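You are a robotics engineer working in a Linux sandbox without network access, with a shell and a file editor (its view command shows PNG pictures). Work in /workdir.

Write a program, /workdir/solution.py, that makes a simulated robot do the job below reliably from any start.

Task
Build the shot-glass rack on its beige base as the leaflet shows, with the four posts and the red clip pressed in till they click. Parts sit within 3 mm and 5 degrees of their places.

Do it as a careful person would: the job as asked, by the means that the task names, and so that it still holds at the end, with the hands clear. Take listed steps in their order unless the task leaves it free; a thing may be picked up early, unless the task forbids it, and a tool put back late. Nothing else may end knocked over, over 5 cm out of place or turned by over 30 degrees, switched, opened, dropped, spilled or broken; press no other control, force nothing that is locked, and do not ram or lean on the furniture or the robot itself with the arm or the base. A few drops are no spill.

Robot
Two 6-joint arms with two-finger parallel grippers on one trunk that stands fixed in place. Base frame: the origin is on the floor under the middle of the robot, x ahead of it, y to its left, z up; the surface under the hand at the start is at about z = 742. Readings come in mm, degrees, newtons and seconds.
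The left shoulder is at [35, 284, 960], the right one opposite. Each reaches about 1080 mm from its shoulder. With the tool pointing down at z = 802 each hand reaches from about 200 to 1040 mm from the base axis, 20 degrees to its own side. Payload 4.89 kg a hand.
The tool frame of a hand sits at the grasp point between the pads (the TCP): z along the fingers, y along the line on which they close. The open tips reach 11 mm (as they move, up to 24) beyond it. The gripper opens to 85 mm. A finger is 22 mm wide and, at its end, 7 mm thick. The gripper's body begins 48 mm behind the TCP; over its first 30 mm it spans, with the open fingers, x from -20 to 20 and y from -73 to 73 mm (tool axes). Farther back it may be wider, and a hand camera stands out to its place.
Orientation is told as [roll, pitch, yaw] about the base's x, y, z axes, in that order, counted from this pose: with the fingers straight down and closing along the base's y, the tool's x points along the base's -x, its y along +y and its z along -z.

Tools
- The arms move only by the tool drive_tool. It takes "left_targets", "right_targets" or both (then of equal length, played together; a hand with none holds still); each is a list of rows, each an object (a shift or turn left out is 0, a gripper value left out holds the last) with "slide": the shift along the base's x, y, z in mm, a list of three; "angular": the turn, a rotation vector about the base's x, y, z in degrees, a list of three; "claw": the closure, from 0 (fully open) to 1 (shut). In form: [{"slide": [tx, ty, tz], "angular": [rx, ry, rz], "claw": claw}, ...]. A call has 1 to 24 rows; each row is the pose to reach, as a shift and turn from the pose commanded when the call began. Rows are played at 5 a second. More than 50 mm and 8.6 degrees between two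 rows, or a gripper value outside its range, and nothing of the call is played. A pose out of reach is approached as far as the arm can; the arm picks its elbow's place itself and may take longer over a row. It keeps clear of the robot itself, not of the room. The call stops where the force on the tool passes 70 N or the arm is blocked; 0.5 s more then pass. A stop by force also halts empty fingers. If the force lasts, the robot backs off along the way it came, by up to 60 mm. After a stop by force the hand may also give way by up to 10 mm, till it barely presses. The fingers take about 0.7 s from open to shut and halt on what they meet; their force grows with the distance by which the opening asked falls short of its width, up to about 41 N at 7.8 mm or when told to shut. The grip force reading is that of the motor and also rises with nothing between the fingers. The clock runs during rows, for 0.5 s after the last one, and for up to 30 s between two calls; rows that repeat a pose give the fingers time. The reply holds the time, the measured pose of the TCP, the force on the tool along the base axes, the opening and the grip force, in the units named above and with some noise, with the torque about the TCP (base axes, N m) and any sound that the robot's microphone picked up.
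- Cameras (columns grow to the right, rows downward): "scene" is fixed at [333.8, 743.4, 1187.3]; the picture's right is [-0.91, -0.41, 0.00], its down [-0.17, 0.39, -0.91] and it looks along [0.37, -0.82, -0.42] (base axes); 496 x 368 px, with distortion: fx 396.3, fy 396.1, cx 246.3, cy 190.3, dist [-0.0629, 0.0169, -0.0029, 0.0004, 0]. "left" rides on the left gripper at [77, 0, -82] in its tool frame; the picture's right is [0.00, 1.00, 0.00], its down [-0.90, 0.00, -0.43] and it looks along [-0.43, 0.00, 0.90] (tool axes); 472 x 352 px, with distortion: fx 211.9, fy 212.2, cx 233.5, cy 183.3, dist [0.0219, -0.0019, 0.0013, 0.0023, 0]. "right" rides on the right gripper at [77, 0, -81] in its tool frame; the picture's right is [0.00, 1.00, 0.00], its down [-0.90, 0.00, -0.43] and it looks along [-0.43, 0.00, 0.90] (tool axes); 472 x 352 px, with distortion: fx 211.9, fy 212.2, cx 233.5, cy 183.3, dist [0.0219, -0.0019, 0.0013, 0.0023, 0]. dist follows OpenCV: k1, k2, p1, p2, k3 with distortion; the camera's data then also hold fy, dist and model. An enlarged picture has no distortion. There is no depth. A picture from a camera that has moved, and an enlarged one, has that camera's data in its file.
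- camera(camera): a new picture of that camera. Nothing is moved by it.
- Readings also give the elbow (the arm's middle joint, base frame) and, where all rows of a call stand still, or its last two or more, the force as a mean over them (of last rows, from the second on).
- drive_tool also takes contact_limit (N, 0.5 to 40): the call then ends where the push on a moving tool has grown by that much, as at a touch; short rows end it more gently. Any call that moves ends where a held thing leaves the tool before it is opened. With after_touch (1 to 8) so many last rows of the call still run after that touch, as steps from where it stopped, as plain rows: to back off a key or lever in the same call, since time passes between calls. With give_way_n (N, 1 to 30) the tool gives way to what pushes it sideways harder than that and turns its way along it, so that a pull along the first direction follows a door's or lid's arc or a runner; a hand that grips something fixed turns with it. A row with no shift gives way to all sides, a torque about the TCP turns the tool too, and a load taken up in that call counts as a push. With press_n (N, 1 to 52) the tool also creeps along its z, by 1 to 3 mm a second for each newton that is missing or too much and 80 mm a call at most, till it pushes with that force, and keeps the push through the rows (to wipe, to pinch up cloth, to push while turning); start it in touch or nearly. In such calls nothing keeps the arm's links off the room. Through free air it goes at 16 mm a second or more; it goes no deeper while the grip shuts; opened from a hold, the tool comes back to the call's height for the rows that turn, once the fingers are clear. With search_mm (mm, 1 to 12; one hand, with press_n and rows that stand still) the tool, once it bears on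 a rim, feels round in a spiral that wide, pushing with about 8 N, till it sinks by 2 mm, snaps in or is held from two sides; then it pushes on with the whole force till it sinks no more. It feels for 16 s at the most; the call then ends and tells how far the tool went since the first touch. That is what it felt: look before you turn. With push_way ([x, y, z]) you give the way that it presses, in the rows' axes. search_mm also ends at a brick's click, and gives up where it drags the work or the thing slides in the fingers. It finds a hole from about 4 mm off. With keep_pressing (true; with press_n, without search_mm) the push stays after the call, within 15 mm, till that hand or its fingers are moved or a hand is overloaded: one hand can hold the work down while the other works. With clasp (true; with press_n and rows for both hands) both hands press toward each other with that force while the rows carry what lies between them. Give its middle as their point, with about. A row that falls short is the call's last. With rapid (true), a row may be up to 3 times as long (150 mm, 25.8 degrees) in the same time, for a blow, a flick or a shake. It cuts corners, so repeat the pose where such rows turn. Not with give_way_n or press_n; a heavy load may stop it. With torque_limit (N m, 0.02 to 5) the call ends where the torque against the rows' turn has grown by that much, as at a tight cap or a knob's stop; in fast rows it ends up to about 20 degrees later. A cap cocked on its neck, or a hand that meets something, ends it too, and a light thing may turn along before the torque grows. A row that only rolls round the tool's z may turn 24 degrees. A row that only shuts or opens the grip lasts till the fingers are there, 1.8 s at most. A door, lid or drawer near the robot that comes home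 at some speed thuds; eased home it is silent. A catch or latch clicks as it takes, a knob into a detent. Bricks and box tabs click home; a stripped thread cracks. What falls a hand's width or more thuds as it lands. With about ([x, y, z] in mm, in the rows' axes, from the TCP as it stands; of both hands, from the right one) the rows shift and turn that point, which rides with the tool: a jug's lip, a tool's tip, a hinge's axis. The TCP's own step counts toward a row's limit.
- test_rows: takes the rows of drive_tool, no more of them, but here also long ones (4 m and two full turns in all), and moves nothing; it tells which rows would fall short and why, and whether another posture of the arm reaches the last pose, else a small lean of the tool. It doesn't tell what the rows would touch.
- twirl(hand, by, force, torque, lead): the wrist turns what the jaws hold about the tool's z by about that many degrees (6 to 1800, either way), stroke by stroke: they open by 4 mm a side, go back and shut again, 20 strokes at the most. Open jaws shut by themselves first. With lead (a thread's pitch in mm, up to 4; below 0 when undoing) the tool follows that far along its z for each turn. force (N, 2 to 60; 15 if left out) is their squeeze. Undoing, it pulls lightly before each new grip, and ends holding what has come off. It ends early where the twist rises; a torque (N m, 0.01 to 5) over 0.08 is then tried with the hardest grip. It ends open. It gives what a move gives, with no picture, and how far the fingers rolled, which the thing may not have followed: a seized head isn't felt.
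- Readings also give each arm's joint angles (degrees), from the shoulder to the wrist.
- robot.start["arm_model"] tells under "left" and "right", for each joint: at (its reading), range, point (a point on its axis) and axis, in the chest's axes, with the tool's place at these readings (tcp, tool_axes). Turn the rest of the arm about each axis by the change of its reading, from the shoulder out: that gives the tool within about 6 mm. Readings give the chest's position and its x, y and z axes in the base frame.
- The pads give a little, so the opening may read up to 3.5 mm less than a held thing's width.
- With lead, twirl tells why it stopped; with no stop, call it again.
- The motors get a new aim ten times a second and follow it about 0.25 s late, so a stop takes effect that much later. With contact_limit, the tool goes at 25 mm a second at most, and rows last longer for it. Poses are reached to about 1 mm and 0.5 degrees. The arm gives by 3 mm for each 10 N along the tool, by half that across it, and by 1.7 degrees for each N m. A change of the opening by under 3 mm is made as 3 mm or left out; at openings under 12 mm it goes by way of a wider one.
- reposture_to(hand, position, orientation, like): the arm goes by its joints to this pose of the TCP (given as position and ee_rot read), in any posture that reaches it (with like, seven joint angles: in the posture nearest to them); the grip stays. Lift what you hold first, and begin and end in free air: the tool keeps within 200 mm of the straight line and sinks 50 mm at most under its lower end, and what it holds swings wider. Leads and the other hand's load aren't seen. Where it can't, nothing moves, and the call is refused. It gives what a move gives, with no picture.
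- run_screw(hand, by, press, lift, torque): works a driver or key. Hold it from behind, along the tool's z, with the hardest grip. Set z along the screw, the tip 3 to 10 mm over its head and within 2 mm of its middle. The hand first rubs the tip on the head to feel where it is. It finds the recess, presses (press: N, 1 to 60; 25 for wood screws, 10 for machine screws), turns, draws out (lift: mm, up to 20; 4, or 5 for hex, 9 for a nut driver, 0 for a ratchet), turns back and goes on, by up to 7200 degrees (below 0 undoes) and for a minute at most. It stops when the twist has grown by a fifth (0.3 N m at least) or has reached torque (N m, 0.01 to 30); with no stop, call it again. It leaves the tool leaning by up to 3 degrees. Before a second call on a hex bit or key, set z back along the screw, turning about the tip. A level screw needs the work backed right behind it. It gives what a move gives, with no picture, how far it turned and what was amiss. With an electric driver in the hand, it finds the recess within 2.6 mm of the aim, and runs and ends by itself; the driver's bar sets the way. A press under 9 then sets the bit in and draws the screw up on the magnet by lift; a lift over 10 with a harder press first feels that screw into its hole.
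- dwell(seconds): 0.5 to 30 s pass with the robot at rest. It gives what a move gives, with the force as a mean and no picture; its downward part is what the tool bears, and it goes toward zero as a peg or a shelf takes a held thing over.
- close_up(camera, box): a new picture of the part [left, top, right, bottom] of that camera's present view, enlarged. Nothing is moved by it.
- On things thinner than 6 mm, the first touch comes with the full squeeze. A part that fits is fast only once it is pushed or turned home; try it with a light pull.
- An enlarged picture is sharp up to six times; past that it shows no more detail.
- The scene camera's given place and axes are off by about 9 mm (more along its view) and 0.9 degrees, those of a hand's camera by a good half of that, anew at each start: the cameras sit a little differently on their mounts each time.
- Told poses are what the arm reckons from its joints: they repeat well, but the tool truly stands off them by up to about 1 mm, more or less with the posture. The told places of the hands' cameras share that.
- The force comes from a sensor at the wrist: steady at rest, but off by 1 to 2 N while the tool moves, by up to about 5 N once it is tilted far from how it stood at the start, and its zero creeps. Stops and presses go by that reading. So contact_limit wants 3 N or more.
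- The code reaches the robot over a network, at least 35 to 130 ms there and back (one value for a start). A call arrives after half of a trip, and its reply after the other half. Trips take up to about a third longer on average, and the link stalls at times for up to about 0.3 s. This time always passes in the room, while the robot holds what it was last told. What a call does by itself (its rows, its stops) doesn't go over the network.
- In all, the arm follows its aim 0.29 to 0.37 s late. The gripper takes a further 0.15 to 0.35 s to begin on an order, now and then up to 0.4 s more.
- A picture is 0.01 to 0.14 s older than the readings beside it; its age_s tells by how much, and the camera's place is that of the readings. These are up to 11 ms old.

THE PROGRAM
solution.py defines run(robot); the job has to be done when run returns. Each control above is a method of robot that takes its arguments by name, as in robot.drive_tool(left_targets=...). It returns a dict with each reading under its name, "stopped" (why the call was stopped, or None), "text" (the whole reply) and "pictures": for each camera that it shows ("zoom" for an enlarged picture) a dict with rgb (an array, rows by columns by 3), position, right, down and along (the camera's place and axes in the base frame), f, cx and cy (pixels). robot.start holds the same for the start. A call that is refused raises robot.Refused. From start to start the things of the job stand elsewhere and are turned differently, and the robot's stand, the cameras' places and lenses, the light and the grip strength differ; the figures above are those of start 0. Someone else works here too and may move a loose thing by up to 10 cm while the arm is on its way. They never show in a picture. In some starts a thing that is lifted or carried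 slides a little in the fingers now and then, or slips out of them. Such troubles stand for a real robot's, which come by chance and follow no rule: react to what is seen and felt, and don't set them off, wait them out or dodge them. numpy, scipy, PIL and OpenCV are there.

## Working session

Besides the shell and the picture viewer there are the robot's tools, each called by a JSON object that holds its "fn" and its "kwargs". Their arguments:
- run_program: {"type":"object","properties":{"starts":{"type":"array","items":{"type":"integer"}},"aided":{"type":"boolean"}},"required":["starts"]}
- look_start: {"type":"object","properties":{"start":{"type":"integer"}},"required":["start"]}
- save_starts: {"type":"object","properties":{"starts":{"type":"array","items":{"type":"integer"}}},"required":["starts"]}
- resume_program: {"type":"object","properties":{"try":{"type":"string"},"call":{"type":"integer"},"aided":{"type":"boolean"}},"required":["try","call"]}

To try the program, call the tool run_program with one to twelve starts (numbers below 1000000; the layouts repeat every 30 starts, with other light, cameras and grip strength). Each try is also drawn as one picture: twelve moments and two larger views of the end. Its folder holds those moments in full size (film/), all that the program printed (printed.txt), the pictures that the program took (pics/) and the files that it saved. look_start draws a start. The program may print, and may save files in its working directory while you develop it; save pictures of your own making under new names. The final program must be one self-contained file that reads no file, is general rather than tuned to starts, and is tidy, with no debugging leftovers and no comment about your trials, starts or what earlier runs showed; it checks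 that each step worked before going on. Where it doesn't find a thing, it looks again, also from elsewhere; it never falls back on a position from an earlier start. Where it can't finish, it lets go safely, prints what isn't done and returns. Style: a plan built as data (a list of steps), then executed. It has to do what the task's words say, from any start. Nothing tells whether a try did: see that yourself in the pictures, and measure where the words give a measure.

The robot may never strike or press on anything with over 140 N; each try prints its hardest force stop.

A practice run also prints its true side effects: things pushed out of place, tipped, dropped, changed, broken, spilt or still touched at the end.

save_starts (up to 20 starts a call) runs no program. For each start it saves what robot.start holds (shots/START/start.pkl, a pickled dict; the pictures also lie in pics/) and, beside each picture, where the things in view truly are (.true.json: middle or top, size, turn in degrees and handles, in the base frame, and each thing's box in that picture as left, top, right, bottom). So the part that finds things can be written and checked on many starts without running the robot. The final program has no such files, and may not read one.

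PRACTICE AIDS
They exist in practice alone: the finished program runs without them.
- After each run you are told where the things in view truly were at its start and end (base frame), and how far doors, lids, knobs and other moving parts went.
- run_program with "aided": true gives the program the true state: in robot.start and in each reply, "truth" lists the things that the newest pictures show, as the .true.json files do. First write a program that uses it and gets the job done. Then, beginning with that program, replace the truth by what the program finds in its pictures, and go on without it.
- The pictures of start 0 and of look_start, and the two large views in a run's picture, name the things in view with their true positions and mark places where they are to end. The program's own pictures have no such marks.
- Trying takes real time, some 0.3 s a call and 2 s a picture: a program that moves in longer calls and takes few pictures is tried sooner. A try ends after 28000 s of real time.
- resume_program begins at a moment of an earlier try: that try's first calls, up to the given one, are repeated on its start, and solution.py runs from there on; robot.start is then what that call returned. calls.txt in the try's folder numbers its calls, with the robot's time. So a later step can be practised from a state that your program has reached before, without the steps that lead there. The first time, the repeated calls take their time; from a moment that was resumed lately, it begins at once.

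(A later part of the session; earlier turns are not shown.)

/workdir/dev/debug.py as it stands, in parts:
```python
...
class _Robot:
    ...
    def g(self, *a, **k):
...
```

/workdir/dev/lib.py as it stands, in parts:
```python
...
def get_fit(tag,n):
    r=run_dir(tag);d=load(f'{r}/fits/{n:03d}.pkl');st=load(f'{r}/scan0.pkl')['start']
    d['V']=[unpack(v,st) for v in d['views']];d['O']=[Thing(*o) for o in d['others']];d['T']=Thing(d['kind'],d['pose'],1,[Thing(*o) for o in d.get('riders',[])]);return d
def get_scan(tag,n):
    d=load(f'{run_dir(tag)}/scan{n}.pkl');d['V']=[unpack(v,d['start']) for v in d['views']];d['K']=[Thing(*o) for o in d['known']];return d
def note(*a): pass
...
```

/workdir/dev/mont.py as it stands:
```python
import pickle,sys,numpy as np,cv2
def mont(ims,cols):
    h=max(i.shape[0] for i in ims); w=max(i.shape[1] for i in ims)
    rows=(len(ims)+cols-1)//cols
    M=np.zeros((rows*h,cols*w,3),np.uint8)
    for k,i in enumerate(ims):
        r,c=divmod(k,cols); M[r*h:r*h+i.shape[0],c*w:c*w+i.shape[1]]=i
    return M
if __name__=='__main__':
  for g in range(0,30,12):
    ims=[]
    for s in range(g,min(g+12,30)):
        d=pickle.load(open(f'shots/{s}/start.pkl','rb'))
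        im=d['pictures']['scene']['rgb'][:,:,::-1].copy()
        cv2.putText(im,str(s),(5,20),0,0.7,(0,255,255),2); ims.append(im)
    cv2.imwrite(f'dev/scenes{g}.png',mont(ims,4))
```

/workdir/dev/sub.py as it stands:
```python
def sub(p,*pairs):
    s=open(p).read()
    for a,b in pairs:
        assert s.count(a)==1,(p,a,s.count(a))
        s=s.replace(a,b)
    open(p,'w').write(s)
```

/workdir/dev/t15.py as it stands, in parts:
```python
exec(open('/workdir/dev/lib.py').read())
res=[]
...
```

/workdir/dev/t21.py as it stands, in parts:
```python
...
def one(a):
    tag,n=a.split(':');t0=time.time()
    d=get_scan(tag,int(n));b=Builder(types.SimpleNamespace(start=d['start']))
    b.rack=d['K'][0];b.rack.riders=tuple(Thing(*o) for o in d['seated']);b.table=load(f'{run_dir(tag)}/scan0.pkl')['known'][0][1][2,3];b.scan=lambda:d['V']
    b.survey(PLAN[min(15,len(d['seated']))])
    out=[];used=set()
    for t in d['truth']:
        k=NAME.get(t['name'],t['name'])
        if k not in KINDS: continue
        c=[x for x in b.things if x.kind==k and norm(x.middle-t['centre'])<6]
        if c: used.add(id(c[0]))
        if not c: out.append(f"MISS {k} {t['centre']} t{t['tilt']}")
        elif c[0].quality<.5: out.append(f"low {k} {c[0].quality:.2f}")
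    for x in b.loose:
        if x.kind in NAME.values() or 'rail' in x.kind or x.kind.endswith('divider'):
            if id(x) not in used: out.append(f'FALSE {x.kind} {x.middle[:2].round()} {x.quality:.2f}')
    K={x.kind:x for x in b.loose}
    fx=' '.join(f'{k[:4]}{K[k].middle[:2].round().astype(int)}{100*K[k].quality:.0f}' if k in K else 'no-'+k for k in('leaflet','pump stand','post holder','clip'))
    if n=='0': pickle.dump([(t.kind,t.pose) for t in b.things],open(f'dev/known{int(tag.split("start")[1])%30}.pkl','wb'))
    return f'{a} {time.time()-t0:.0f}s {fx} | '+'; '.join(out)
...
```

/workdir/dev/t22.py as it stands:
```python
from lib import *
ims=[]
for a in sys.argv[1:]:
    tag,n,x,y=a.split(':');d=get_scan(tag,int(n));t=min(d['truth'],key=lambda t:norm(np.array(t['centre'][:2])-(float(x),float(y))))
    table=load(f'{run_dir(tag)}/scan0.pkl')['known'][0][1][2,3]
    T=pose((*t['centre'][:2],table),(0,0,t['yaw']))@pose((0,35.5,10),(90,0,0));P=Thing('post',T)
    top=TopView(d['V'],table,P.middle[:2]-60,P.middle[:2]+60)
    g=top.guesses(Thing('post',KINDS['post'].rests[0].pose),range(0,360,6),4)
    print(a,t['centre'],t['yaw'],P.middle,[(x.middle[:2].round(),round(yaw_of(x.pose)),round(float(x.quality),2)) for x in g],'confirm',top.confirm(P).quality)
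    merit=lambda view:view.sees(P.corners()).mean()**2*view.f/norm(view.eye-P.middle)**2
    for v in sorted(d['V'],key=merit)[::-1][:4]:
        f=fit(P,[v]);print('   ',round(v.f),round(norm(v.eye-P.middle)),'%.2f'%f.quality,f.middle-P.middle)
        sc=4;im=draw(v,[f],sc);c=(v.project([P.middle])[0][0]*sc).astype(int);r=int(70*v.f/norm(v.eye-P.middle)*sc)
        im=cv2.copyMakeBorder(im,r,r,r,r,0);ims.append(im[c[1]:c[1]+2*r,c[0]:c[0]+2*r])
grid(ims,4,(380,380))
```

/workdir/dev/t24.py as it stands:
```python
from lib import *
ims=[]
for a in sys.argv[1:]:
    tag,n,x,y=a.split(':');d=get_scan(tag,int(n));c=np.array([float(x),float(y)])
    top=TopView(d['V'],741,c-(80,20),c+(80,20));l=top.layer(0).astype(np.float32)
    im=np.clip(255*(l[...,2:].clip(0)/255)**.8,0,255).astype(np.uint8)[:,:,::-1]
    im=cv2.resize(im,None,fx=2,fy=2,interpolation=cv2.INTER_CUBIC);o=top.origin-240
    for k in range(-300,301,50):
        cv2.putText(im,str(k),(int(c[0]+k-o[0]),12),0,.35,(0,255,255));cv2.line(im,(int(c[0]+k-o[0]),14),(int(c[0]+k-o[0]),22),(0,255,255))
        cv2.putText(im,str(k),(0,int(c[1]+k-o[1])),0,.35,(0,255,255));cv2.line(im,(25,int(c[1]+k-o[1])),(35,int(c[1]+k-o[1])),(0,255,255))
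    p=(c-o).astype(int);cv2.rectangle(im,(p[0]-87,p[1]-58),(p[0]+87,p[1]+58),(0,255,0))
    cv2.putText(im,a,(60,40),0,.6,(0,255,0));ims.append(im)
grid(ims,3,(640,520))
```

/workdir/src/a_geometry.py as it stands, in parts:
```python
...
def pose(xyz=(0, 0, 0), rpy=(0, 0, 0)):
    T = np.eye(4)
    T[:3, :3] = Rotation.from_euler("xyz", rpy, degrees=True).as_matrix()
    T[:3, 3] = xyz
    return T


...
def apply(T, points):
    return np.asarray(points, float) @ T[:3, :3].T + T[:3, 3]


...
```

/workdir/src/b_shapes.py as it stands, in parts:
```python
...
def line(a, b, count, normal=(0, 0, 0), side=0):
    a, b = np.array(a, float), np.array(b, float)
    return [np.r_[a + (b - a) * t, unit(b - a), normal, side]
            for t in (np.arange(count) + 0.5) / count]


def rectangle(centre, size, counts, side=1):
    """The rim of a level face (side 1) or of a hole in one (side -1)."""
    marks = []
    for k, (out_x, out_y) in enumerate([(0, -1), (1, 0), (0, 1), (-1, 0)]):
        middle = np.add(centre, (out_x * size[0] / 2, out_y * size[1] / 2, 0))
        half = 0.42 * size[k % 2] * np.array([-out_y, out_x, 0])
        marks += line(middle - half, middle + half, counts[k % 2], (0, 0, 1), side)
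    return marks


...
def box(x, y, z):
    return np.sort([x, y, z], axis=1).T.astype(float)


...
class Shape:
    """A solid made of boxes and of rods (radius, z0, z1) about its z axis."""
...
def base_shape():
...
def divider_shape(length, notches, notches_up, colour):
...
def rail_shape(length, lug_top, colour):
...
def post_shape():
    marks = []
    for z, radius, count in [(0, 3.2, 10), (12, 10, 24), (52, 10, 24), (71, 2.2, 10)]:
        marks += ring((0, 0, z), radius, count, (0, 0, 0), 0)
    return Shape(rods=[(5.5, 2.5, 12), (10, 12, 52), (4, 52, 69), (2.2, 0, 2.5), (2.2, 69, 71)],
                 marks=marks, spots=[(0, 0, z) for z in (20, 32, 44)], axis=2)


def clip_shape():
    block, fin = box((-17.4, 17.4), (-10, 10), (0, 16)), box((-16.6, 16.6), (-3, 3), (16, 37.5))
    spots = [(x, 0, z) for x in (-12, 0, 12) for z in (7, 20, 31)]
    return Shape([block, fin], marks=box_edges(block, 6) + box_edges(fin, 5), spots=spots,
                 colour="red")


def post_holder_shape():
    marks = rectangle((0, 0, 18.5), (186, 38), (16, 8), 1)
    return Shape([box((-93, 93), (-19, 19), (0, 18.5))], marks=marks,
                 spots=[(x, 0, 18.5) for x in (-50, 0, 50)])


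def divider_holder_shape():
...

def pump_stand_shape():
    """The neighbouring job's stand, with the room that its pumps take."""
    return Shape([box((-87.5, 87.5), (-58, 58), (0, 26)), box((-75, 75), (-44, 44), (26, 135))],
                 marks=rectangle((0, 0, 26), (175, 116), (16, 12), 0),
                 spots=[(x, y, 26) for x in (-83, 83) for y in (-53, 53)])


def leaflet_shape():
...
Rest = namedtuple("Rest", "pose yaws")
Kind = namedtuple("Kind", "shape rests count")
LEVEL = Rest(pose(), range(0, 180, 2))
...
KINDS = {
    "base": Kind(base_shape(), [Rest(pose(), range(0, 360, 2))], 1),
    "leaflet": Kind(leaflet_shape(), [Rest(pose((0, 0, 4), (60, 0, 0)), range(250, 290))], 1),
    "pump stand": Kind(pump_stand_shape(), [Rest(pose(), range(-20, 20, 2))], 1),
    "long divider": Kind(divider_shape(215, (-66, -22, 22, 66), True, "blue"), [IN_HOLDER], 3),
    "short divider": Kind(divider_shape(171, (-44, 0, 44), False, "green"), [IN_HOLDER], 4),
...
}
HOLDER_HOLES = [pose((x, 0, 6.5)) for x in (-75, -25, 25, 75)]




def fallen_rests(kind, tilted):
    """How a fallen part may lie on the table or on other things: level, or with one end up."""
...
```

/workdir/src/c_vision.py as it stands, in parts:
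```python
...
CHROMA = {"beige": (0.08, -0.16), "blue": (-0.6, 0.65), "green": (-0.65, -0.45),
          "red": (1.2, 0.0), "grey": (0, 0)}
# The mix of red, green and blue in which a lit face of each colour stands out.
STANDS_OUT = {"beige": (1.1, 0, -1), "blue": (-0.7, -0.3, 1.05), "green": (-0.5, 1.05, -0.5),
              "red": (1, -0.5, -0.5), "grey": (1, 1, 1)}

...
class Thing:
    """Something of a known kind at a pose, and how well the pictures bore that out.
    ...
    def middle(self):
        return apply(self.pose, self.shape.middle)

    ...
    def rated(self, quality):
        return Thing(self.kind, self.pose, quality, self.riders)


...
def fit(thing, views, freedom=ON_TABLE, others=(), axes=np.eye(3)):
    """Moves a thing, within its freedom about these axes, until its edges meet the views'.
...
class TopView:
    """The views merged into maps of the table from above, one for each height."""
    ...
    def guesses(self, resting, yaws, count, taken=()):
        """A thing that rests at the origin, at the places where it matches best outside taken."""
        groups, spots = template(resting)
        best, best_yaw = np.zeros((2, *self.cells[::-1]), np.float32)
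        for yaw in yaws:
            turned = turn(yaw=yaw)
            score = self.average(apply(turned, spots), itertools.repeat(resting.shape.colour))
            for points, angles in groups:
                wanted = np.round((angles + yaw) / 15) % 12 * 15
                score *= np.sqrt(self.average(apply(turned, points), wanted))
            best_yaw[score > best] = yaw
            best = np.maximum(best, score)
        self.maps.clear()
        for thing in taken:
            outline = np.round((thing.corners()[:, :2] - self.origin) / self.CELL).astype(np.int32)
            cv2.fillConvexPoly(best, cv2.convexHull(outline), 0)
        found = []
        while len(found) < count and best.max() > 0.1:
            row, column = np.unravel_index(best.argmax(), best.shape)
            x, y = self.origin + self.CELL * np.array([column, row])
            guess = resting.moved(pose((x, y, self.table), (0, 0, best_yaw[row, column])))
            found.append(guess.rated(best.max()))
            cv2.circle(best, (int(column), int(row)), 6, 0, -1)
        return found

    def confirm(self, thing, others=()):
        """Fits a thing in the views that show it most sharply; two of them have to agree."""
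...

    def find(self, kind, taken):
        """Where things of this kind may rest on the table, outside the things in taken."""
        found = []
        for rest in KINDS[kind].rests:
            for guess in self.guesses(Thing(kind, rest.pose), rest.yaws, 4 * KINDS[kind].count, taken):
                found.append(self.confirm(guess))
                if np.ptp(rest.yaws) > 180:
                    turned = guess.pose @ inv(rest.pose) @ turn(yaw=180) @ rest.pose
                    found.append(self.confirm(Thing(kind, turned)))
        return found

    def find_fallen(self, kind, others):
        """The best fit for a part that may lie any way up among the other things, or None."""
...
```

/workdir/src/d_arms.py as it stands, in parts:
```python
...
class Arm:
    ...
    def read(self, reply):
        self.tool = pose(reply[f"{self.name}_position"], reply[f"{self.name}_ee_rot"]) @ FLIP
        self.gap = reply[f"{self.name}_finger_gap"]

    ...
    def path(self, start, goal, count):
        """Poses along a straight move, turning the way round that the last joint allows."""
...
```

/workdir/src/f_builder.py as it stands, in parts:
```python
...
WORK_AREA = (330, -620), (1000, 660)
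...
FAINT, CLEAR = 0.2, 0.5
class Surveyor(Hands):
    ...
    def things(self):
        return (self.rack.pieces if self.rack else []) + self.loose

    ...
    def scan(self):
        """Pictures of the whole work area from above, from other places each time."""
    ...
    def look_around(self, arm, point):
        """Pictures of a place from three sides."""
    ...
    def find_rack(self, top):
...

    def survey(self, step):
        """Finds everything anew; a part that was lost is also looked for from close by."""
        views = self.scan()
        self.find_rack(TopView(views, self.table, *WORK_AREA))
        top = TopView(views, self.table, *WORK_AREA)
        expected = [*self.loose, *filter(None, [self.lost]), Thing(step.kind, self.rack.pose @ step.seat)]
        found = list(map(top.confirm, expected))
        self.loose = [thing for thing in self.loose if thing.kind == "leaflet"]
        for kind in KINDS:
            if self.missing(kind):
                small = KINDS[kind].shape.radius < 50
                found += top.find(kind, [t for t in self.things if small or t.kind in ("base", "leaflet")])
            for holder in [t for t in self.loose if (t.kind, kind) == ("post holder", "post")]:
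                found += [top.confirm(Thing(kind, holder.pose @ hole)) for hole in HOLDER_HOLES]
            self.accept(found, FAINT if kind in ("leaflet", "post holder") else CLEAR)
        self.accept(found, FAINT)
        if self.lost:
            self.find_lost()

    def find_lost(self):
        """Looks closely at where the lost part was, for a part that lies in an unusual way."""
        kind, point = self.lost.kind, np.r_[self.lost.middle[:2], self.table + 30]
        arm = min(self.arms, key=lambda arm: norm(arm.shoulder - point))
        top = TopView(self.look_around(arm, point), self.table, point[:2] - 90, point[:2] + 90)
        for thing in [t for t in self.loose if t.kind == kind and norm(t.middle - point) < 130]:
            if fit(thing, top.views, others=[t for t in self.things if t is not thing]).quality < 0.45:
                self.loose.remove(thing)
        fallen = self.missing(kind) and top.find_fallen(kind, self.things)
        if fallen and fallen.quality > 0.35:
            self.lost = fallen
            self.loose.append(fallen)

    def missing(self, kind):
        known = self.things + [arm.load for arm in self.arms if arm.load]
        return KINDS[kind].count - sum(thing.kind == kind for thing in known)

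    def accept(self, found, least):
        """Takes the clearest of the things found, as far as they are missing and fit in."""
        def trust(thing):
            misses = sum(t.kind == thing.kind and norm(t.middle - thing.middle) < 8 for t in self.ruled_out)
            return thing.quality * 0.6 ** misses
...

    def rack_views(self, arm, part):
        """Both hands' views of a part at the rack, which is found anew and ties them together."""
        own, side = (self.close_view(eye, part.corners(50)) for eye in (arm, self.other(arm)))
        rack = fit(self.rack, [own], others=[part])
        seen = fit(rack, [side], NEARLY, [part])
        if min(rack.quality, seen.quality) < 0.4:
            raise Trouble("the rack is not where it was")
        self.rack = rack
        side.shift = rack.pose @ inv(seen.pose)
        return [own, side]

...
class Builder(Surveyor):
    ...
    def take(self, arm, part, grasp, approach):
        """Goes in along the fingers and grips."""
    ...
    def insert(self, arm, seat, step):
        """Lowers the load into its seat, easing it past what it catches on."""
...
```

View /tmp/a.png

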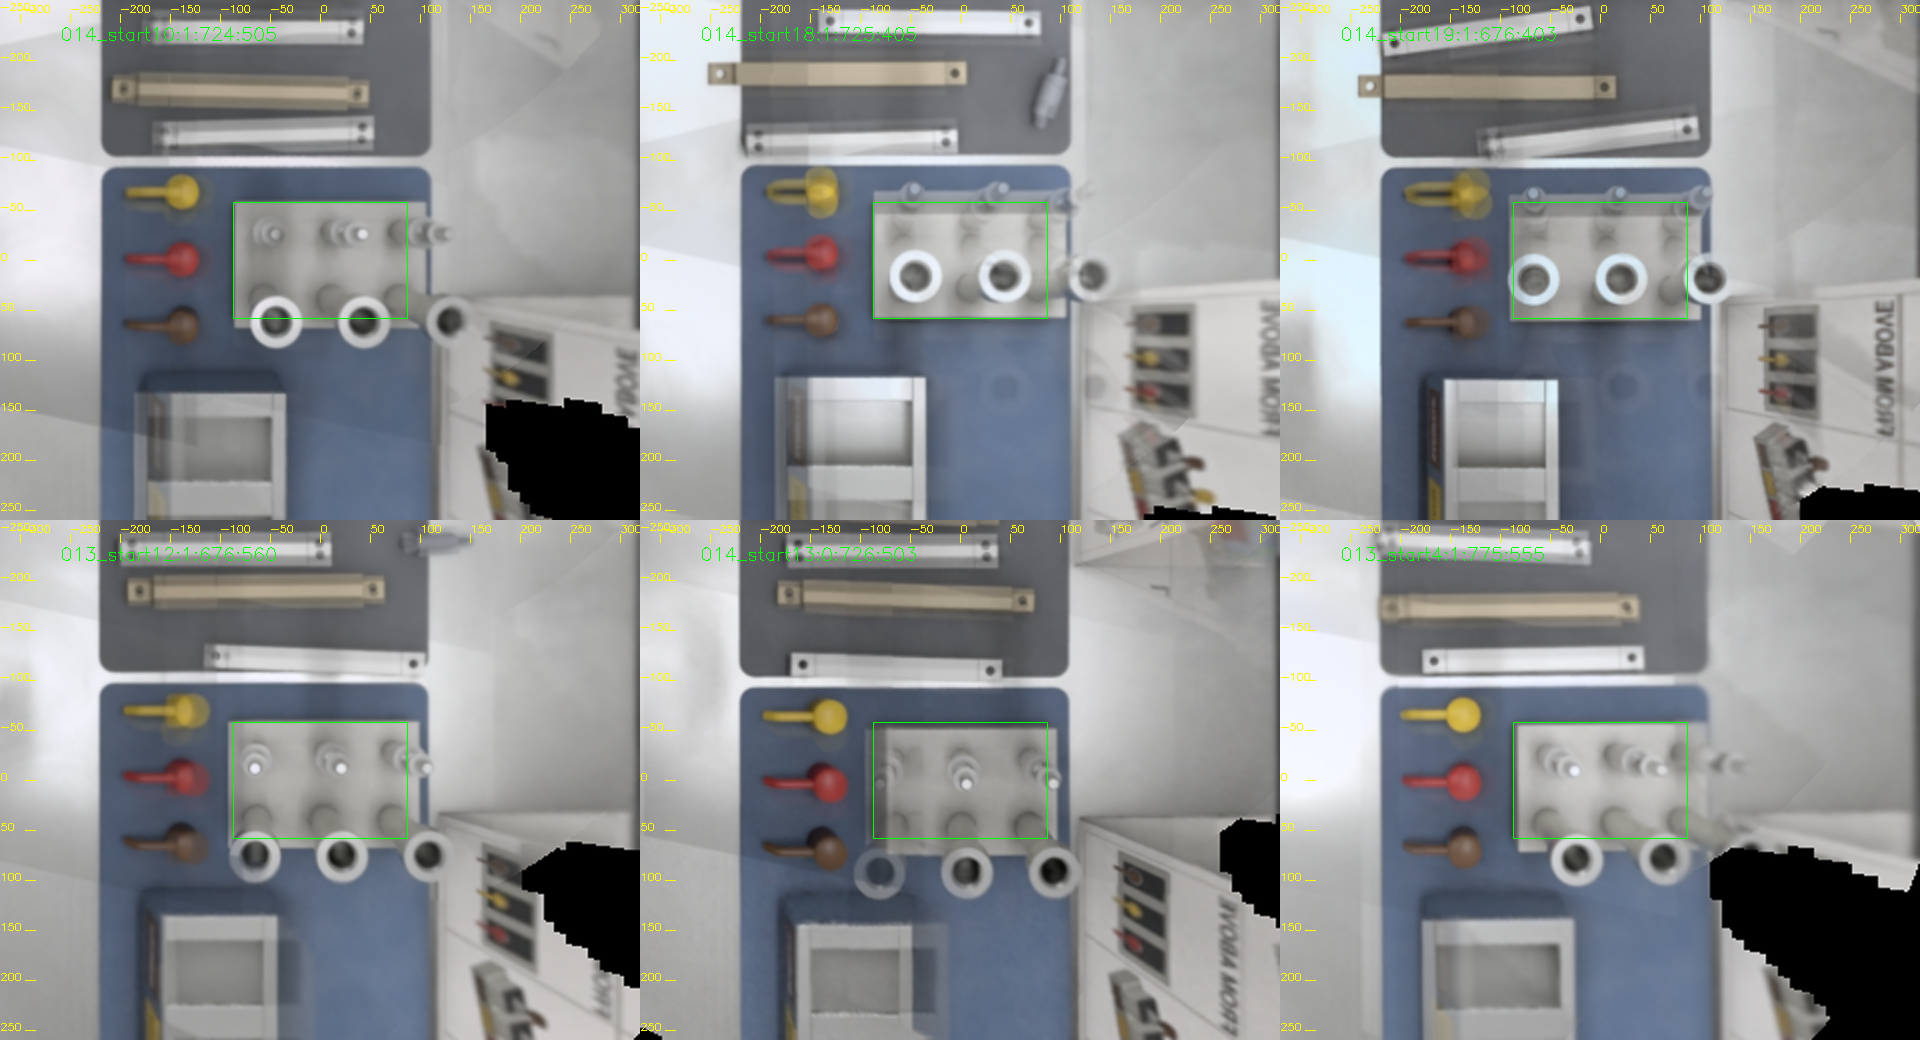

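```bash
cd /workdir && python3 dev/t22.py 014_start15:0:849:308 014_start15:4:849:308 014_start10:1:829:160
```

```text
014_start15:0:849:308 [849.0, 308.0, 750.0] 23.0 [849.   308.   750.34] [(array([849., 299.]), 30, 0.32), (array([850., 250.]), 90, 0.22), (array([838., 292.]), -132, 0.22), (array([842., 351.]), 168, 0.21)] confirm 0.3702951436989427
    445 404 0.37 [-0.91 -3.69  0.  ]
    212 404 0.35 [-1.78 -2.92 -0.  ]
    212 433 0.47 [ 1.66 -4.27 -0.  ]
    212 542 0.40 [-3.81 -6.34 -0.  ]
014_start15:4:849:308 [849.0, 308.0, 750.0] 23.0 [849.   308.   750.34] [(array([846., 303.]), -162, 0.29), (array([834., 290.]), -132, 0.21), (array([837., 267.]), 36, 0.19), (array([839., 259.]), -174, 0.19)] confirm 0.29481605341660666
    212 445 0.43 [-0.26 -3.98 -0.  ]
    212 463 0.31 [-3.87 -0.21 -0.  ]
    212 566 0.32 [-1.39 -2.75 -0.  ]
    212 611 0.24 [-4.81  0.67 -0.  ]
014_start10:1:829:160 [829.0, 160.0, 751.0] 2.0 [829.   160.   750.36] [(array([788., 170.]), -96, 0.45), (array([882., 153.]), 168, 0.42), (array([824., 161.]), 12, 0.39), (array([787., 143.]), -174, 0.39)] confirm 0.5041724486629926
    449 429 0.50 [-2.6   1.15 -0.  ]
    212 429 0.63 [-3.64  0.58 -0.  ]
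    212 480 0.56 [-4.9  -0.36 -0.  ]
    212 524 0.47 [-2.7   0.68 -0.  ]
```

View /tmp/a.png

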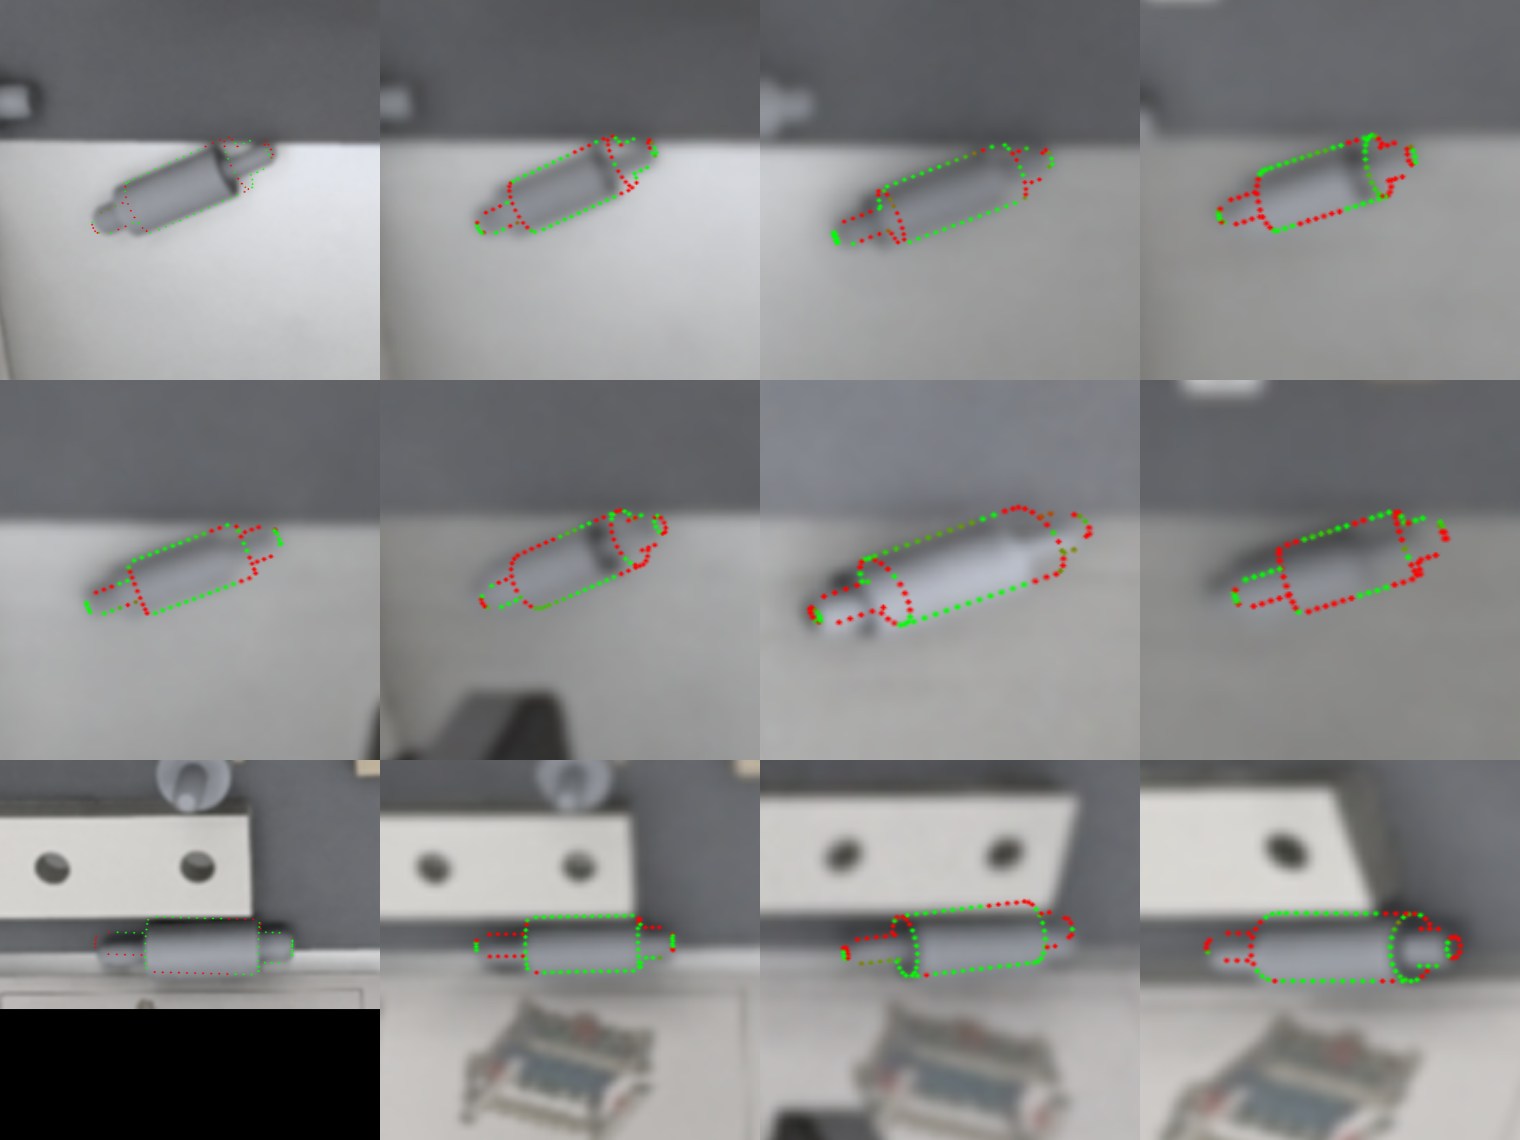

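```bash
cd /workdir && python3 - <<'E'
import sys; sys.path.insert(0,'dev')
from sub import sub
sub('src/b_shapes.py',
('''def pump_stand_shape():
    """The neighbouring job's stand, with the room that its pumps take."""
    return Shape([box((-87.5, 87.5), (-58, 58), (0, 26)), box((-75, 75), (-44, 44), (26, 135))],
                 marks=rectangle((0, 0, 26), (175, 116), (16, 12), 0),
                 spots=[(x, y, 26) for x in (-83, 83) for y in (-53, 53)])
''','''def neighbour_shape():
    """The job on the left: its blue mat, and the room that its pumps, bins and leaflet take."""
    boxes = [box((-87.5, 87.5), (-58, 58), (0, 26)), box((-75, 75), (-44, 60), (26, 135)),
             box((-200, -120), (-80, 100), (0, 30)), box((-200, 120), (100, 220), (0, 135)),
             box((118, 280), (34, 220), (0, 110)), box((180, 280), (34, 220), (110, 270))]
    marks = (line((-205, -92, 0), (95, -92, 0), 24) + line((-219, -80, 0), (-219, 100, 0), 16)
             + line((111, -80, 0), (111, -50, 0), 4))
    spots = [(x, -86, 0) for x in (-200, -100, 0, 90)] + [(-210, y, 0) for y in (-30, 30, 90)]
    return Shape(boxes, marks=marks, spots=spots, colour="blue")
'''),
('''    marks = []
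    for y in (0, 8, 95, 182, 269, 297):''','''    """The sheet with its panels, and the rim of the mat in front of it."""
    marks = line((-200, -7.5, 5), (200, -7.5, 5), 16)
    for y in (0, 8, 95, 182, 269, 297):'''),
('''    "pump stand": Kind(pump_stand_shape(), [Rest(pose(), range(-20, 20, 2))], 1),''',
'''    "neighbour": Kind(neighbour_shape(), [Rest(pose(), range(-20, 20))], 1),'''),
('''HOLDER_HOLES = [pose((x, 0, 6.5)) for x in (-75, -25, 25, 75)]




''','''HOLDER_HOLES = [pose((x, 0, 6.5)) for x in (-75, -25, 25, 75)]
FIXTURES = ("leaflet", "neighbour")


'''))
sub('src/c_vision.py',
('''        for thing in taken:
            outline = np.round((thing.corners()[:, :2] - self.origin) / self.CELL).astype(np.int32)
            cv2.fillConvexPoly(best, cv2.convexHull(outline), 0)
''','''        for thing in taken:
            for bounds in thing.shape.bounds:
                corners = apply(thing.pose, list(itertools.product(*bounds.T)))[:, :2]
                outline = np.round((corners - self.origin) / self.CELL).astype(np.int32)
                cv2.fillConvexPoly(best, cv2.convexHull(outline), 0)
'''),
('''    def find(self, kind, taken):
        """Where things of this kind may rest on the table, outside the things in taken."""
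        found = []
        for rest in KINDS[kind].rests:
            for guess in self.guesses(Thing(kind, rest.pose), rest.yaws, 4 * KINDS[kind].count, taken):
''','''    def find(self, kind, known):
        """Where things of this kind may rest on the table, beside the known things."""
        small = KINDS[kind].shape.radius < 50
        taken = [thing for thing in known if small or thing.kind in ("base", *FIXTURES)]
        count = KINDS[kind].count * (10 if small else 4)
        found = []
        for rest in KINDS[kind].rests:
            for guess in self.guesses(Thing(kind, rest.pose), rest.yaws, count, taken):
'''))
sub('src/f_builder.py',
('''        self.loose = [thing for thing in self.loose if thing.kind == "leaflet"]
        for kind in KINDS:
            if self.missing(kind):
                small = KINDS[kind].shape.radius < 50
                found += top.find(kind, [t for t in self.things if small or t.kind in ("base", "leaflet")])
''','''        self.loose = [thing for thing in self.loose if thing.kind in FIXTURES]
        for kind in KINDS:
            if self.missing(kind):
                found += top.find(kind, self.things)
'''),
('''FAINT if kind in ("leaflet", "post holder") else CLEAR)''','''FAINT if kind in (*FIXTURES, "post holder") else CLEAR)'''))
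sub('dev/lib.py',("d['K']=[Thing(*o) for o in d['known']]","d['K']=[Thing(*o) for o in d['known'] if o[0] in KINDS]"),("d['O']=[Thing(*o) for o in d['others']]","d['O']=[Thing(*o) for o in d['others'] if o[0] in KINDS]"))
sub('dev/t21.py',("'pump stand'","'neighbour'"),("{K[k].middle[:2].round().astype(int)}","{K[k].pose[:2,3].round().astype(int)}"))
E
python3 dev/t21.py 014_start{2,10,11,13,15,17,18,19}:0 014_start15:{3,4} 014_start2:{1,2} 014_start10:1 014_start17:1 014_start18:2 013_start4:{0,1,4} 013_start12:0 013_start14:0
```

```text
014_start2:0 31s leaf[803 134]37 neig[675 603]35 post[743 177]82 clip[ 776 -167]68 | low short divider 0.45
014_start10:0 29s leaf[843  22]47 neig[723 503]48 post[790  89]69 clip[ 789 -147]68 | low long divider 0.46; low long divider 0.45; low long divider 0.48; low short divider 0.44; low short divider 0.43
014_start11:0 30s leaf[843  21]49 neig[725 502]48 post[791  44]77 clip[ 724 -118]77 | 
014_start13:0 29s leaf[840  79]40 neig[723 500]44 post[787  68]61 clip[ 812 -108]65 | low long divider 0.48; low long divider 0.47; low short divider 0.40; low short divider 0.49; low short divider 0.29
014_start15:0 31s leaf[842  18]48 neig[726 499]38 post[793  74]80 clip[792 -42]73 | 
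014_start17:0 30s leaf[792 120]43 neig[674 601]38 post[742 175]82 clip[ 695 -146]62 | 
014_start18:0 30s leaf[844 -83]48 neig[724 401]38 post[794 -26]74 clip[ 798 -269]74 | 
014_start19:0 31s leaf[796 -67]41 neig[675 401]38 post[743 -25]74 clip[ 682 -318]65 | 
014_start15:3 29s leaf[842  19]49 neig[726 499]39 post[793  74]82 no-clip | 
014_start15:4 27s leaf[840  13]35 neig[725 498]31 post[791  72]72 no-clip | 
014_start2:1 28s leaf[804 130]31 neig[674 602]37 post[743 176]81 no-clip | 
014_start2:2 27s leaf[803 131]38 no-neighbour post[743 176]73 no-clip | 
014_start10:1 28s leaf[842  23]36 neig[723 503]39 post[791  90]76 no-clip | 
014_start17:1 26s leaf[792 121]41 neig[673 601]41 post[742 175]81 no-clip | 
014_start18:2 22s leaf[842 -83]39 neig[724 400]38 post[793 -26]81 no-clip | MISS post [813.0, -288.0, 752.0] t90; FALSE post [ 687. -190.] 0.52
013_start4:0 30s leaf[893  69]39 neig[775 551]31 post[854 140]75 clip[782 -33]71 | 
013_start4:1 25s leaf[891  69]34 neig[774 552]28 post[852 139]70 no-clip | 
013_start4:4 22s leaf[893 -67]29 neig[774 552]27 post[852 139]70 no-clip | 
013_start12:0 32s leaf[794 114]36 neig[673 553]37 post[735 135]71 clip[735 -55]58 | low short divider 0.49; low short divider 0.47; MISS post [789.0, 320.0, 751.0] t94; FALSE post [ 819. -149.] 0.57
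013_start14:0 32s leaf[800 110]43 neig[673 601]35 post[743 175]82 clip[743  57]66 | low short divider 0.47
```

```bash
cd /workdir && cat > dev/t25.py <<'E'
from lib import *
from multiprocessing import Pool
def one(a):
    tag,n=a.split(':');d=get_scan(tag,int(n));top=TopView(d['V'],741,*WORK_AREA);out=a
    for kind in FIXTURES:
        rest=KINDS[kind].rests[0]
        G=top.guesses(Thing(kind,rest.pose),rest.yaws,5,[d['K'][0]])
        out+='\n    '+' '.join('%s%.0f/%.0f'%(g.pose[:2,3].round().astype(int),100*g.quality,100*top.confirm(g).quality) for g in G)
    return out
with Pool(2) as p:
    for r in p.imap(one,sys.argv[1:]): print(r,flush=True)
E
python3 dev/t25.py 013_start12:{0,1,2} 013_start4:{0,4} 014_start2:{0,2} 014_start18:2 014_start15:4 014_start13:0 013_start3:0 013_start8:0
```

```text
013_start12:0
    [794 -18]56/33 [452 238]41/17 [452  46]39/17 [788 118]39/25 [454  86]37/16
    [672 556]29/37 [672 596]19/4 [674 584]18/3 [674 544]14/1 [672 570]14/3
013_start12:1
    [790 -20]51/37 [802 -16]39/29 [456 188]37/15 [790 116]35/29 [ 796 -158]35/29
    [672 556]29/35 [674 590]19/8 [674 544]16/7 [672 578]14/11 [724  64]12/3
013_start12:2
    [790 -18]51/40 [802 -22]37/27 [ 790 -154]36/22 [792  12]35/10 [790  28]33/20
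    [672 556]29/26 [674 606]20/5 [674 582]19/5 [672 594]16/4 [674 568]14/0
013_start4:0
    [892  70]51/40 [894 -70]35/25 [880  72]34/31 [902  62]34/16 [904  74]32/25
    [774 554]30/30 [774 582]20/8 [776 594]20/10 [776 542]16/18 [776 570]15/12
013_start4:4
    [892  66]41/29 [880  70]35/26 [890 -70]31/29 [ 558 -212]30/14 [904  60]29/20
    [774 554]30/27 [776 588]18/3 [772 542]17/2 [776 566]14/7 [776 606]12/2
014_start2:0
    [804 134]53/39 [790 130]39/19 [452  -2]38/24 [454 256]36/23 [800 122]35/18
    [674 604]33/35 [674 -38]21/4 [678 642]21/3 [674 654]20/3 [674 630]18/6
014_start2:2
    [804 132]44/37 [792 130]35/26 [ 528 -242]33/14 [778 122]31/17 [436 134]31/18
    [676 604]31/17 [674 592]19/2 [676 632]15/1 [674 616]14/4 [674 658]13/2
014_start18:2
    [842 -82]51/36 [830 -84]36/19 [ 838 -216]35/36 [502  12]34/18 [856 -72]34/21
    [724 402]32/38 [726 608]21/7 [724 430]21/8 [726 442]19/5 [722 566]18/2
014_start15:4
    [842  14]41/33 [830  16]37/25 [500 362]33/12 [498 340]32/15 [500 482]31/9
    [724 502]29/32 [726 536]18/3 [726 490]15/3 [726 514]13/4 [724 548]12/2
014_start13:0
    [840  78]50/38 [840 -60]37/29 [852  74]35/19 [502   0]35/21 [828  80]35/25
    [722 504]30/44 [724 540]20/14 [ 722 -110]17/2 [722 528]15/11 [724 492]15/9
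013_start3:0
    [792 -32]57/51 [456  88]44/23 [788 104]39/38 [456 -56]39/17 [802 -24]39/22
    [674 454]28/38 [674 648]19/8 [676 488]19/4 [674 476]16/7 [676 442]15/2
013_start8:0
    [792  70]57/47 [452  22]44/16 [454 -26]41/19 [452 134]41/17 [452 236]40/19
    [674 550]21/4 [672 594]21/3 [672 572]21/12 [672 538]12/5 [674 606]12/2
```

```bash
cd /workdir && python3 - <<'E'
import sys; sys.path.insert(0,'dev')
from sub import sub
s=open('src/b_shapes.py').read()
a=s.index('Kind = namedtuple');b=s.index('HOLDER_HOLES')
s=s[:a]+'''# There are count things of a kind; so many of the likeliest places are checked for them.
Kind = namedtuple("Kind", "shape rests count places")
LEVEL = Rest(pose(), range(0, 180, 2))
IN_HOLDER = Rest(pose((0, 0, 5)), range(0, 180, 2))
KINDS = {
    "base": Kind(base_shape(), [Rest(pose(), range(0, 360, 2))], 1, 1),
    "leaflet": Kind(leaflet_shape(), [Rest(pose((0, 0, 4), (60, 0, 0)), range(250, 290))], 1, 1),
    "neighbour": Kind(neighbour_shape(), [Rest(pose(), range(-20, 20))], 1, 1),
    "long divider": Kind(divider_shape(215, (-66, -22, 22, 66), True, "blue"), [IN_HOLDER], 3, 12),
    "short divider": Kind(divider_shape(171, (-44, 0, 44), False, "green"), [IN_HOLDER], 4, 16),
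    "divider holder": Kind(divider_holder_shape(), [LEVEL], 1, 4),
    "long rail": Kind(rail_shape(256, 8, "beige"), [LEVEL], 2, 8),
    "short rail": Kind(rail_shape(212, 16, "grey"), [LEVEL], 2, 10),
    "clip": Kind(clip_shape(), [Rest(pose(), range(0, 180, 10)),
                                Rest(pose((0, 18, 10), (90, 0, 0)), range(0, 360, 10)),
                                Rest(pose((0, 17, 14.4), (107.7, 0, 0)), range(0, 360, 10))], 1, 4),
    "post holder": Kind(post_holder_shape(), [LEVEL], 1, 4),
    "post": Kind(post_shape(), [Rest(pose((0, 32, 10), (90, 0, 0)), range(0, 360, 6))], 4, 40),
}
'''+s[b:]
open('src/b_shapes.py','w').write(s)
sub('src/b_shapes.py',('spots=spots, colour="blue")','spots=spots, colour="pale blue")'))
sub('src/c_vision.py',
('''        count = KINDS[kind].count * (10 if small else 4)
''',''),('rest.yaws, count, taken):','rest.yaws, KINDS[kind].places, taken):'),
('''          "red": (1.2, 0.0), "grey": (0, 0)}''','''          "red": (1.2, 0.0), "pale blue": (-0.25, 0.28), "grey": (0, 0)}'''),
('''"red": (1, -0.5, -0.5), "grey": (1, 1, 1)}''','''"red": (1, -0.5, -0.5), "pale blue": (-1, 0, 1), "grey": (1, 1, 1)}'''))
E
python3 dev/t25.py 013_start8:{0,1} 013_start4:0 014_start2:2; python3 dev/t24.py 013_start8:0:674:556 013_start8:1:674:556 014_start2:2:674:604; python3 dev/t22.py 014_start18:2:813:-288 013_start12:0:789:320 && cp /tmp/a.png /tmp/b.png;  python3 dev/t24.py 013_start8:0:674:556 014_start18:2:740:-240 014_start2:2:674:604
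```

```text
013_start8:0
    [792  70]57/47 [452  22]44/16 [454 -26]41/19 [452 134]41/17 [452 236]40/19
    [674 572]63/18 [674 550]63/4 [676 590]57/4 [674 602]49/3 [672 538]35/2
013_start8:1
    [792  70]50/37 [468 -18]37/13 [780  72]36/25 [788 -66]35/37 [450  32]34/17
    [674 560]65/25 [672 546]58/4 [672 572]58/19 [674 590]56/14 [682 580]37/12
013_start4:0
    [892  70]51/40 [894 -70]35/25 [880  72]34/31 [902  62]34/16 [904  74]32/25
    [774 552]95/42 [774 582]64/9 [774 596]57/10 [772 564]50/10 [776 540]47/6
014_start2:2
    [804 132]44/37 [792 130]35/26 [ 528 -242]33/14 [778 122]31/17 [436 134]31/18
    [676 602]95/22 [674 590]52/1 [674 614]51/3 [676 632]46/7 [674 658]38/2
014_start18:2:813:-288 [813.0, -288.0, 752.0] -170.0 [ 813.   -288.    750.69] [(array([ 814., -289.]), 12, 0.6), (array([ 861., -241.]), -6, 0.35), (array([ 874., -250.]), 84, 0.33), (array([ 858., -257.]), 168, 0.33)] confirm 0.5281003369733855
    444 406 0.58 [-0.15  6.31 -0.  ]
    212 406 0.58 [ 0.5   6.03 -0.  ]
    212 441 0.43 [ 3.12 -0.05  0.  ]
    212 516 0.58 [-2.24  5.52 -0.  ]
013_start12:0:789:320 [789.0, 320.0, 751.0] -72.0 [789.   320.   750.94] [(array([788., 322.]), 90, 0.59), (array([791., 358.]), 180, 0.36), (array([798., 304.]), -84, 0.31), (array([793., 275.]), -6, 0.29)] confirm 0.3041450390122551
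    436 397 0.28 [5.33 2.11 0.  ]
    212 397 0.40 [5.53 2.28 0.  ]
    212 436 0.21 [ 4.71 -1.9   0.  ]
    436 436 0.47 [-0.67 -2.54 -0.  ]
```

View /tmp/a.png

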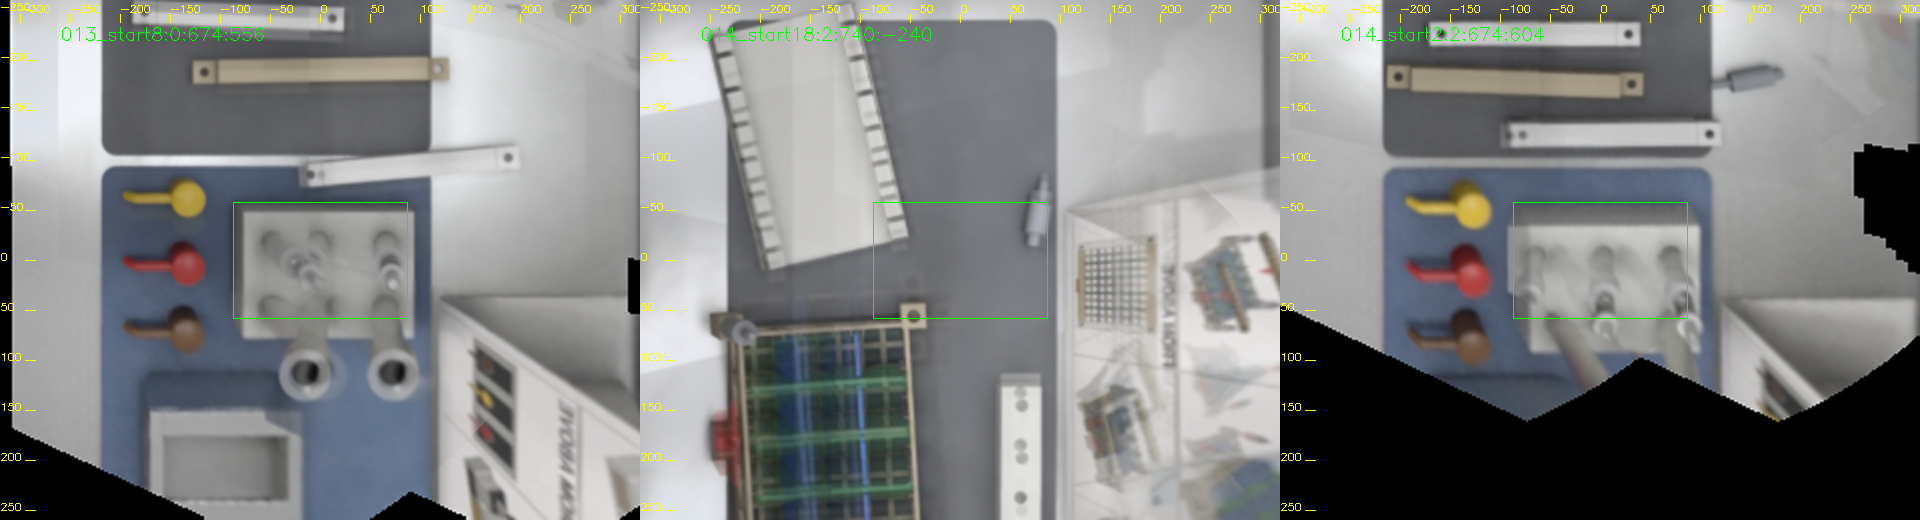

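```bash
cd /workdir && python3 - <<'E'
import sys; sys.path.insert(0,'dev')
from sub import sub
sub('src/b_shapes.py',
('''             + line((111, -80, 0), (111, -50, 0), 4))
    spots = [(x, -86, 0) for x in (-200, -100, 0, 90)] + [(-210, y, 0) for y in (-30, 30, 90)]
''','''             + rectangle((0, 0, 26), (175, 116), (10, 8), 0))
    spots = [(x, y, 0) for x in (-210, -105) for y in (-75, -30, 30, 90)]
'''))
s=open('src/f_builder.py').read()
a=s.index('    def survey(self, step):');b=s.index('    def rack_views')
s=s[:a]+'''    def survey(self, step):
        """Finds everything anew; a part that was lost is also looked for from close by."""
        views = self.scan()
        self.find_rack(TopView(views, self.table, *WORK_AREA))
        top = TopView(views, self.table, *WORK_AREA)
        expected = [*self.loose, *filter(None, [self.lost]), Thing(step.kind, self.rack.pose @ step.seat)]
        found = [thing if thing.kind in FIXTURES else top.confirm(thing) for thing in expected]
        self.accept([thing for thing in found if thing.kind in FIXTURES])
        for kind in list(filter(self.missing, KINDS)):
            if kind == "post":
                holders = [thing for thing in self.loose if thing.kind == "post holder"]
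                found += [top.confirm(Thing(kind, t.pose @ hole)) for t in holders for hole in HOLDER_HOLES]
            found += top.find(kind, [self.rack, *(thing for thing in self.loose if thing.quality > CLEAR)])
            self.accept(found)
        if self.lost:
            self.find_lost()

    def find_lost(self):
        """Looks closely at where the lost part was, for a part that lies in an unusual way."""
        kind, point = self.lost.kind, np.r_[self.lost.middle[:2], self.table + 30]
        arm = min(self.arms, key=lambda arm: norm(arm.shoulder - point))
        top = TopView(self.look_around(arm, point), self.table, point[:2] - 90, point[:2] + 90)
        for thing in [t for t in self.loose if t.kind == kind and norm(t.middle - point) < 130]:
            if fit(thing, top.views, others=[t for t in self.things if t is not thing]).quality < 0.45:
                self.loose.remove(thing)
        fallen = self.missing(kind) and top.find_fallen(kind, self.things)
        if fallen and fallen.quality > 0.35:
            self.lost = fallen
            self.loose.append(fallen)

    def missing(self, kind):
        known = self.things + [arm.load for arm in self.arms if arm.load]
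        return KINDS[kind].count - sum(thing.kind == kind for thing in known)

    def accept(self, found):
        """Takes the clearest of the things found for the loose ones, as far as they fit in."""
        def trust(thing):
            misses = sum(t.kind == thing.kind and norm(t.middle - thing.middle) < 8 for t in self.ruled_out)
            return thing.quality * 0.6 ** misses

        self.loose = []
        for thing in sorted(found, key=trust, reverse=True):
            if self.missing(thing.kind) and thing.quality > FAINT and not any(map(thing.overlaps, self.things)):
                self.loose.append(thing)

'''+s[b:]
open('src/f_builder.py','w').write(s)
sub('src/c_vision.py',
('''                found.append(self.confirm(guess))
                if np.ptp''','''                found.append(guess.rated(guess.quality > 0.35) if kind in FIXTURES else self.confirm(guess))
                if np.ptp'''))
E
python3 dev/t25.py 013_start8:{0,1} 013_start4:0 014_start2:2;  python3 dev/t21.py 013_start{12,14,16,17,19,3,4,8}:0 014_start{2,10,11,13,15,17,18,19}:0 014_start18:2 014_start15:4 014_start2:1 014_start10:1
```

```text
013_start8:0
    [792  70]57/47 [452  22]44/16 [454 -26]41/19 [452 134]41/17 [452 236]40/19
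    [676 544]91/30 [674 558]79/29 [674 592]78/30 [672 572]65/15 [672 604]60/19
013_start8:1
    [792  70]50/37 [468 -18]37/13 [780  72]36/25 [788 -66]35/37 [450  32]34/17
    [674 544]90/35 [674 560]79/33 [674 592]77/33 [676 572]60/24 [672 532]57/23
013_start4:0
    [892  70]51/40 [894 -70]35/25 [880  72]34/31 [902  62]34/16 [904  74]32/25
    [776 552]95/33 [774 540]80/31 [776 596]76/26 [778 584]65/26 [774 564]55/13
014_start2:2
    [804 132]44/37 [792 130]35/26 [ 528 -242]33/14 [778 122]31/17 [436 134]31/18
    [676 602]94/15 [678 590]86/23 [676 658]56/19 [676 578]56/11 [676 636]53/9
013_start12:0 30s leaf[794 -18]100 neig[674 556]100 post[735 135]71 clip[735 -55]58 | low short divider 0.49; low short divider 0.47
013_start14:0 29s leaf[796 110]100 neig[676 600]100 post[743 175]82 clip[743  57]66 | low short divider 0.47
013_start16:0 29s leaf[790 120]100 neig[676 600]100 post[741 193]82 clip[766 -48]69 | low long divider 0.45
013_start17:0 29s leaf[792 118]100 neig[676 600]100 post[743 175]82 clip[ 695 -146]61 | low short divider 0.50
013_start19:0 29s leaf[794 -68]100 neig[678 402]100 post[743 -25]74 clip[ 683 -318]67 | 
013_start3:0 30s leaf[792 -32]100 neig[676 452]100 post[746  29]73 clip[ 736 -133]59 | low long divider 0.49; low short divider 0.44
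013_start4:0 29s leaf[892  70]100 neig[776 552]100 post[854 140]75 clip[782 -33]71 | 
013_start8:0 30s leaf[792  70]100 neig[674 544]100 post[742 126]72 clip[ 807 -189]68 | low short divider 0.48; low short divider 0.46
014_start2:0 28s leaf[804 134]100 neig[676 604]100 post[743 177]82 clip[ 776 -167]68 | low short divider 0.45
014_start10:0 28s leaf[842  24]100 neig[722 504]100 post[790  89]69 clip[ 789 -147]68 | low long divider 0.46; low long divider 0.45; low long divider 0.48; low short divider 0.44; low short divider 0.43
014_start11:0 29s leaf[844  20]100 neig[724 504]100 post[791  44]77 clip[ 724 -118]77 | 
014_start13:0 29s leaf[840  78]100 neig[724 502]100 post[787  68]61 clip[ 812 -108]65 | low long divider 0.48; low long divider 0.47; low short divider 0.40; low short divider 0.49; low short divider 0.29
014_start15:0 28s leaf[842  16]100 neig[726 502]100 post[793  74]80 clip[792 -42]73 | 
014_start17:0 28s leaf[792 118]100 neig[676 600]100 post[742 175]82 clip[ 695 -146]62 | 
014_start18:0 30s leaf[842 -82]100 neig[726 400]100 post[794 -26]74 clip[ 798 -269]74 | 
014_start19:0 31s leaf[794 -68]100 neig[676 402]100 post[743 -25]74 clip[ 682 -318]65 | 
014_start18:2 28s leaf[842 -82]100 neig[726 402]100 post[793 -26]81 no-clip | 
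014_start15:4 26s leaf[842  14]100 neig[726 500]100 post[791  72]72 no-clip | 
014_start2:1 24s leaf[798 132]100 neig[676 604]100 post[743 176]81 no-clip | 
014_start10:1 25s leaf[840  22]100 neig[726 502]100 post[791  90]76 no-clip | 
```

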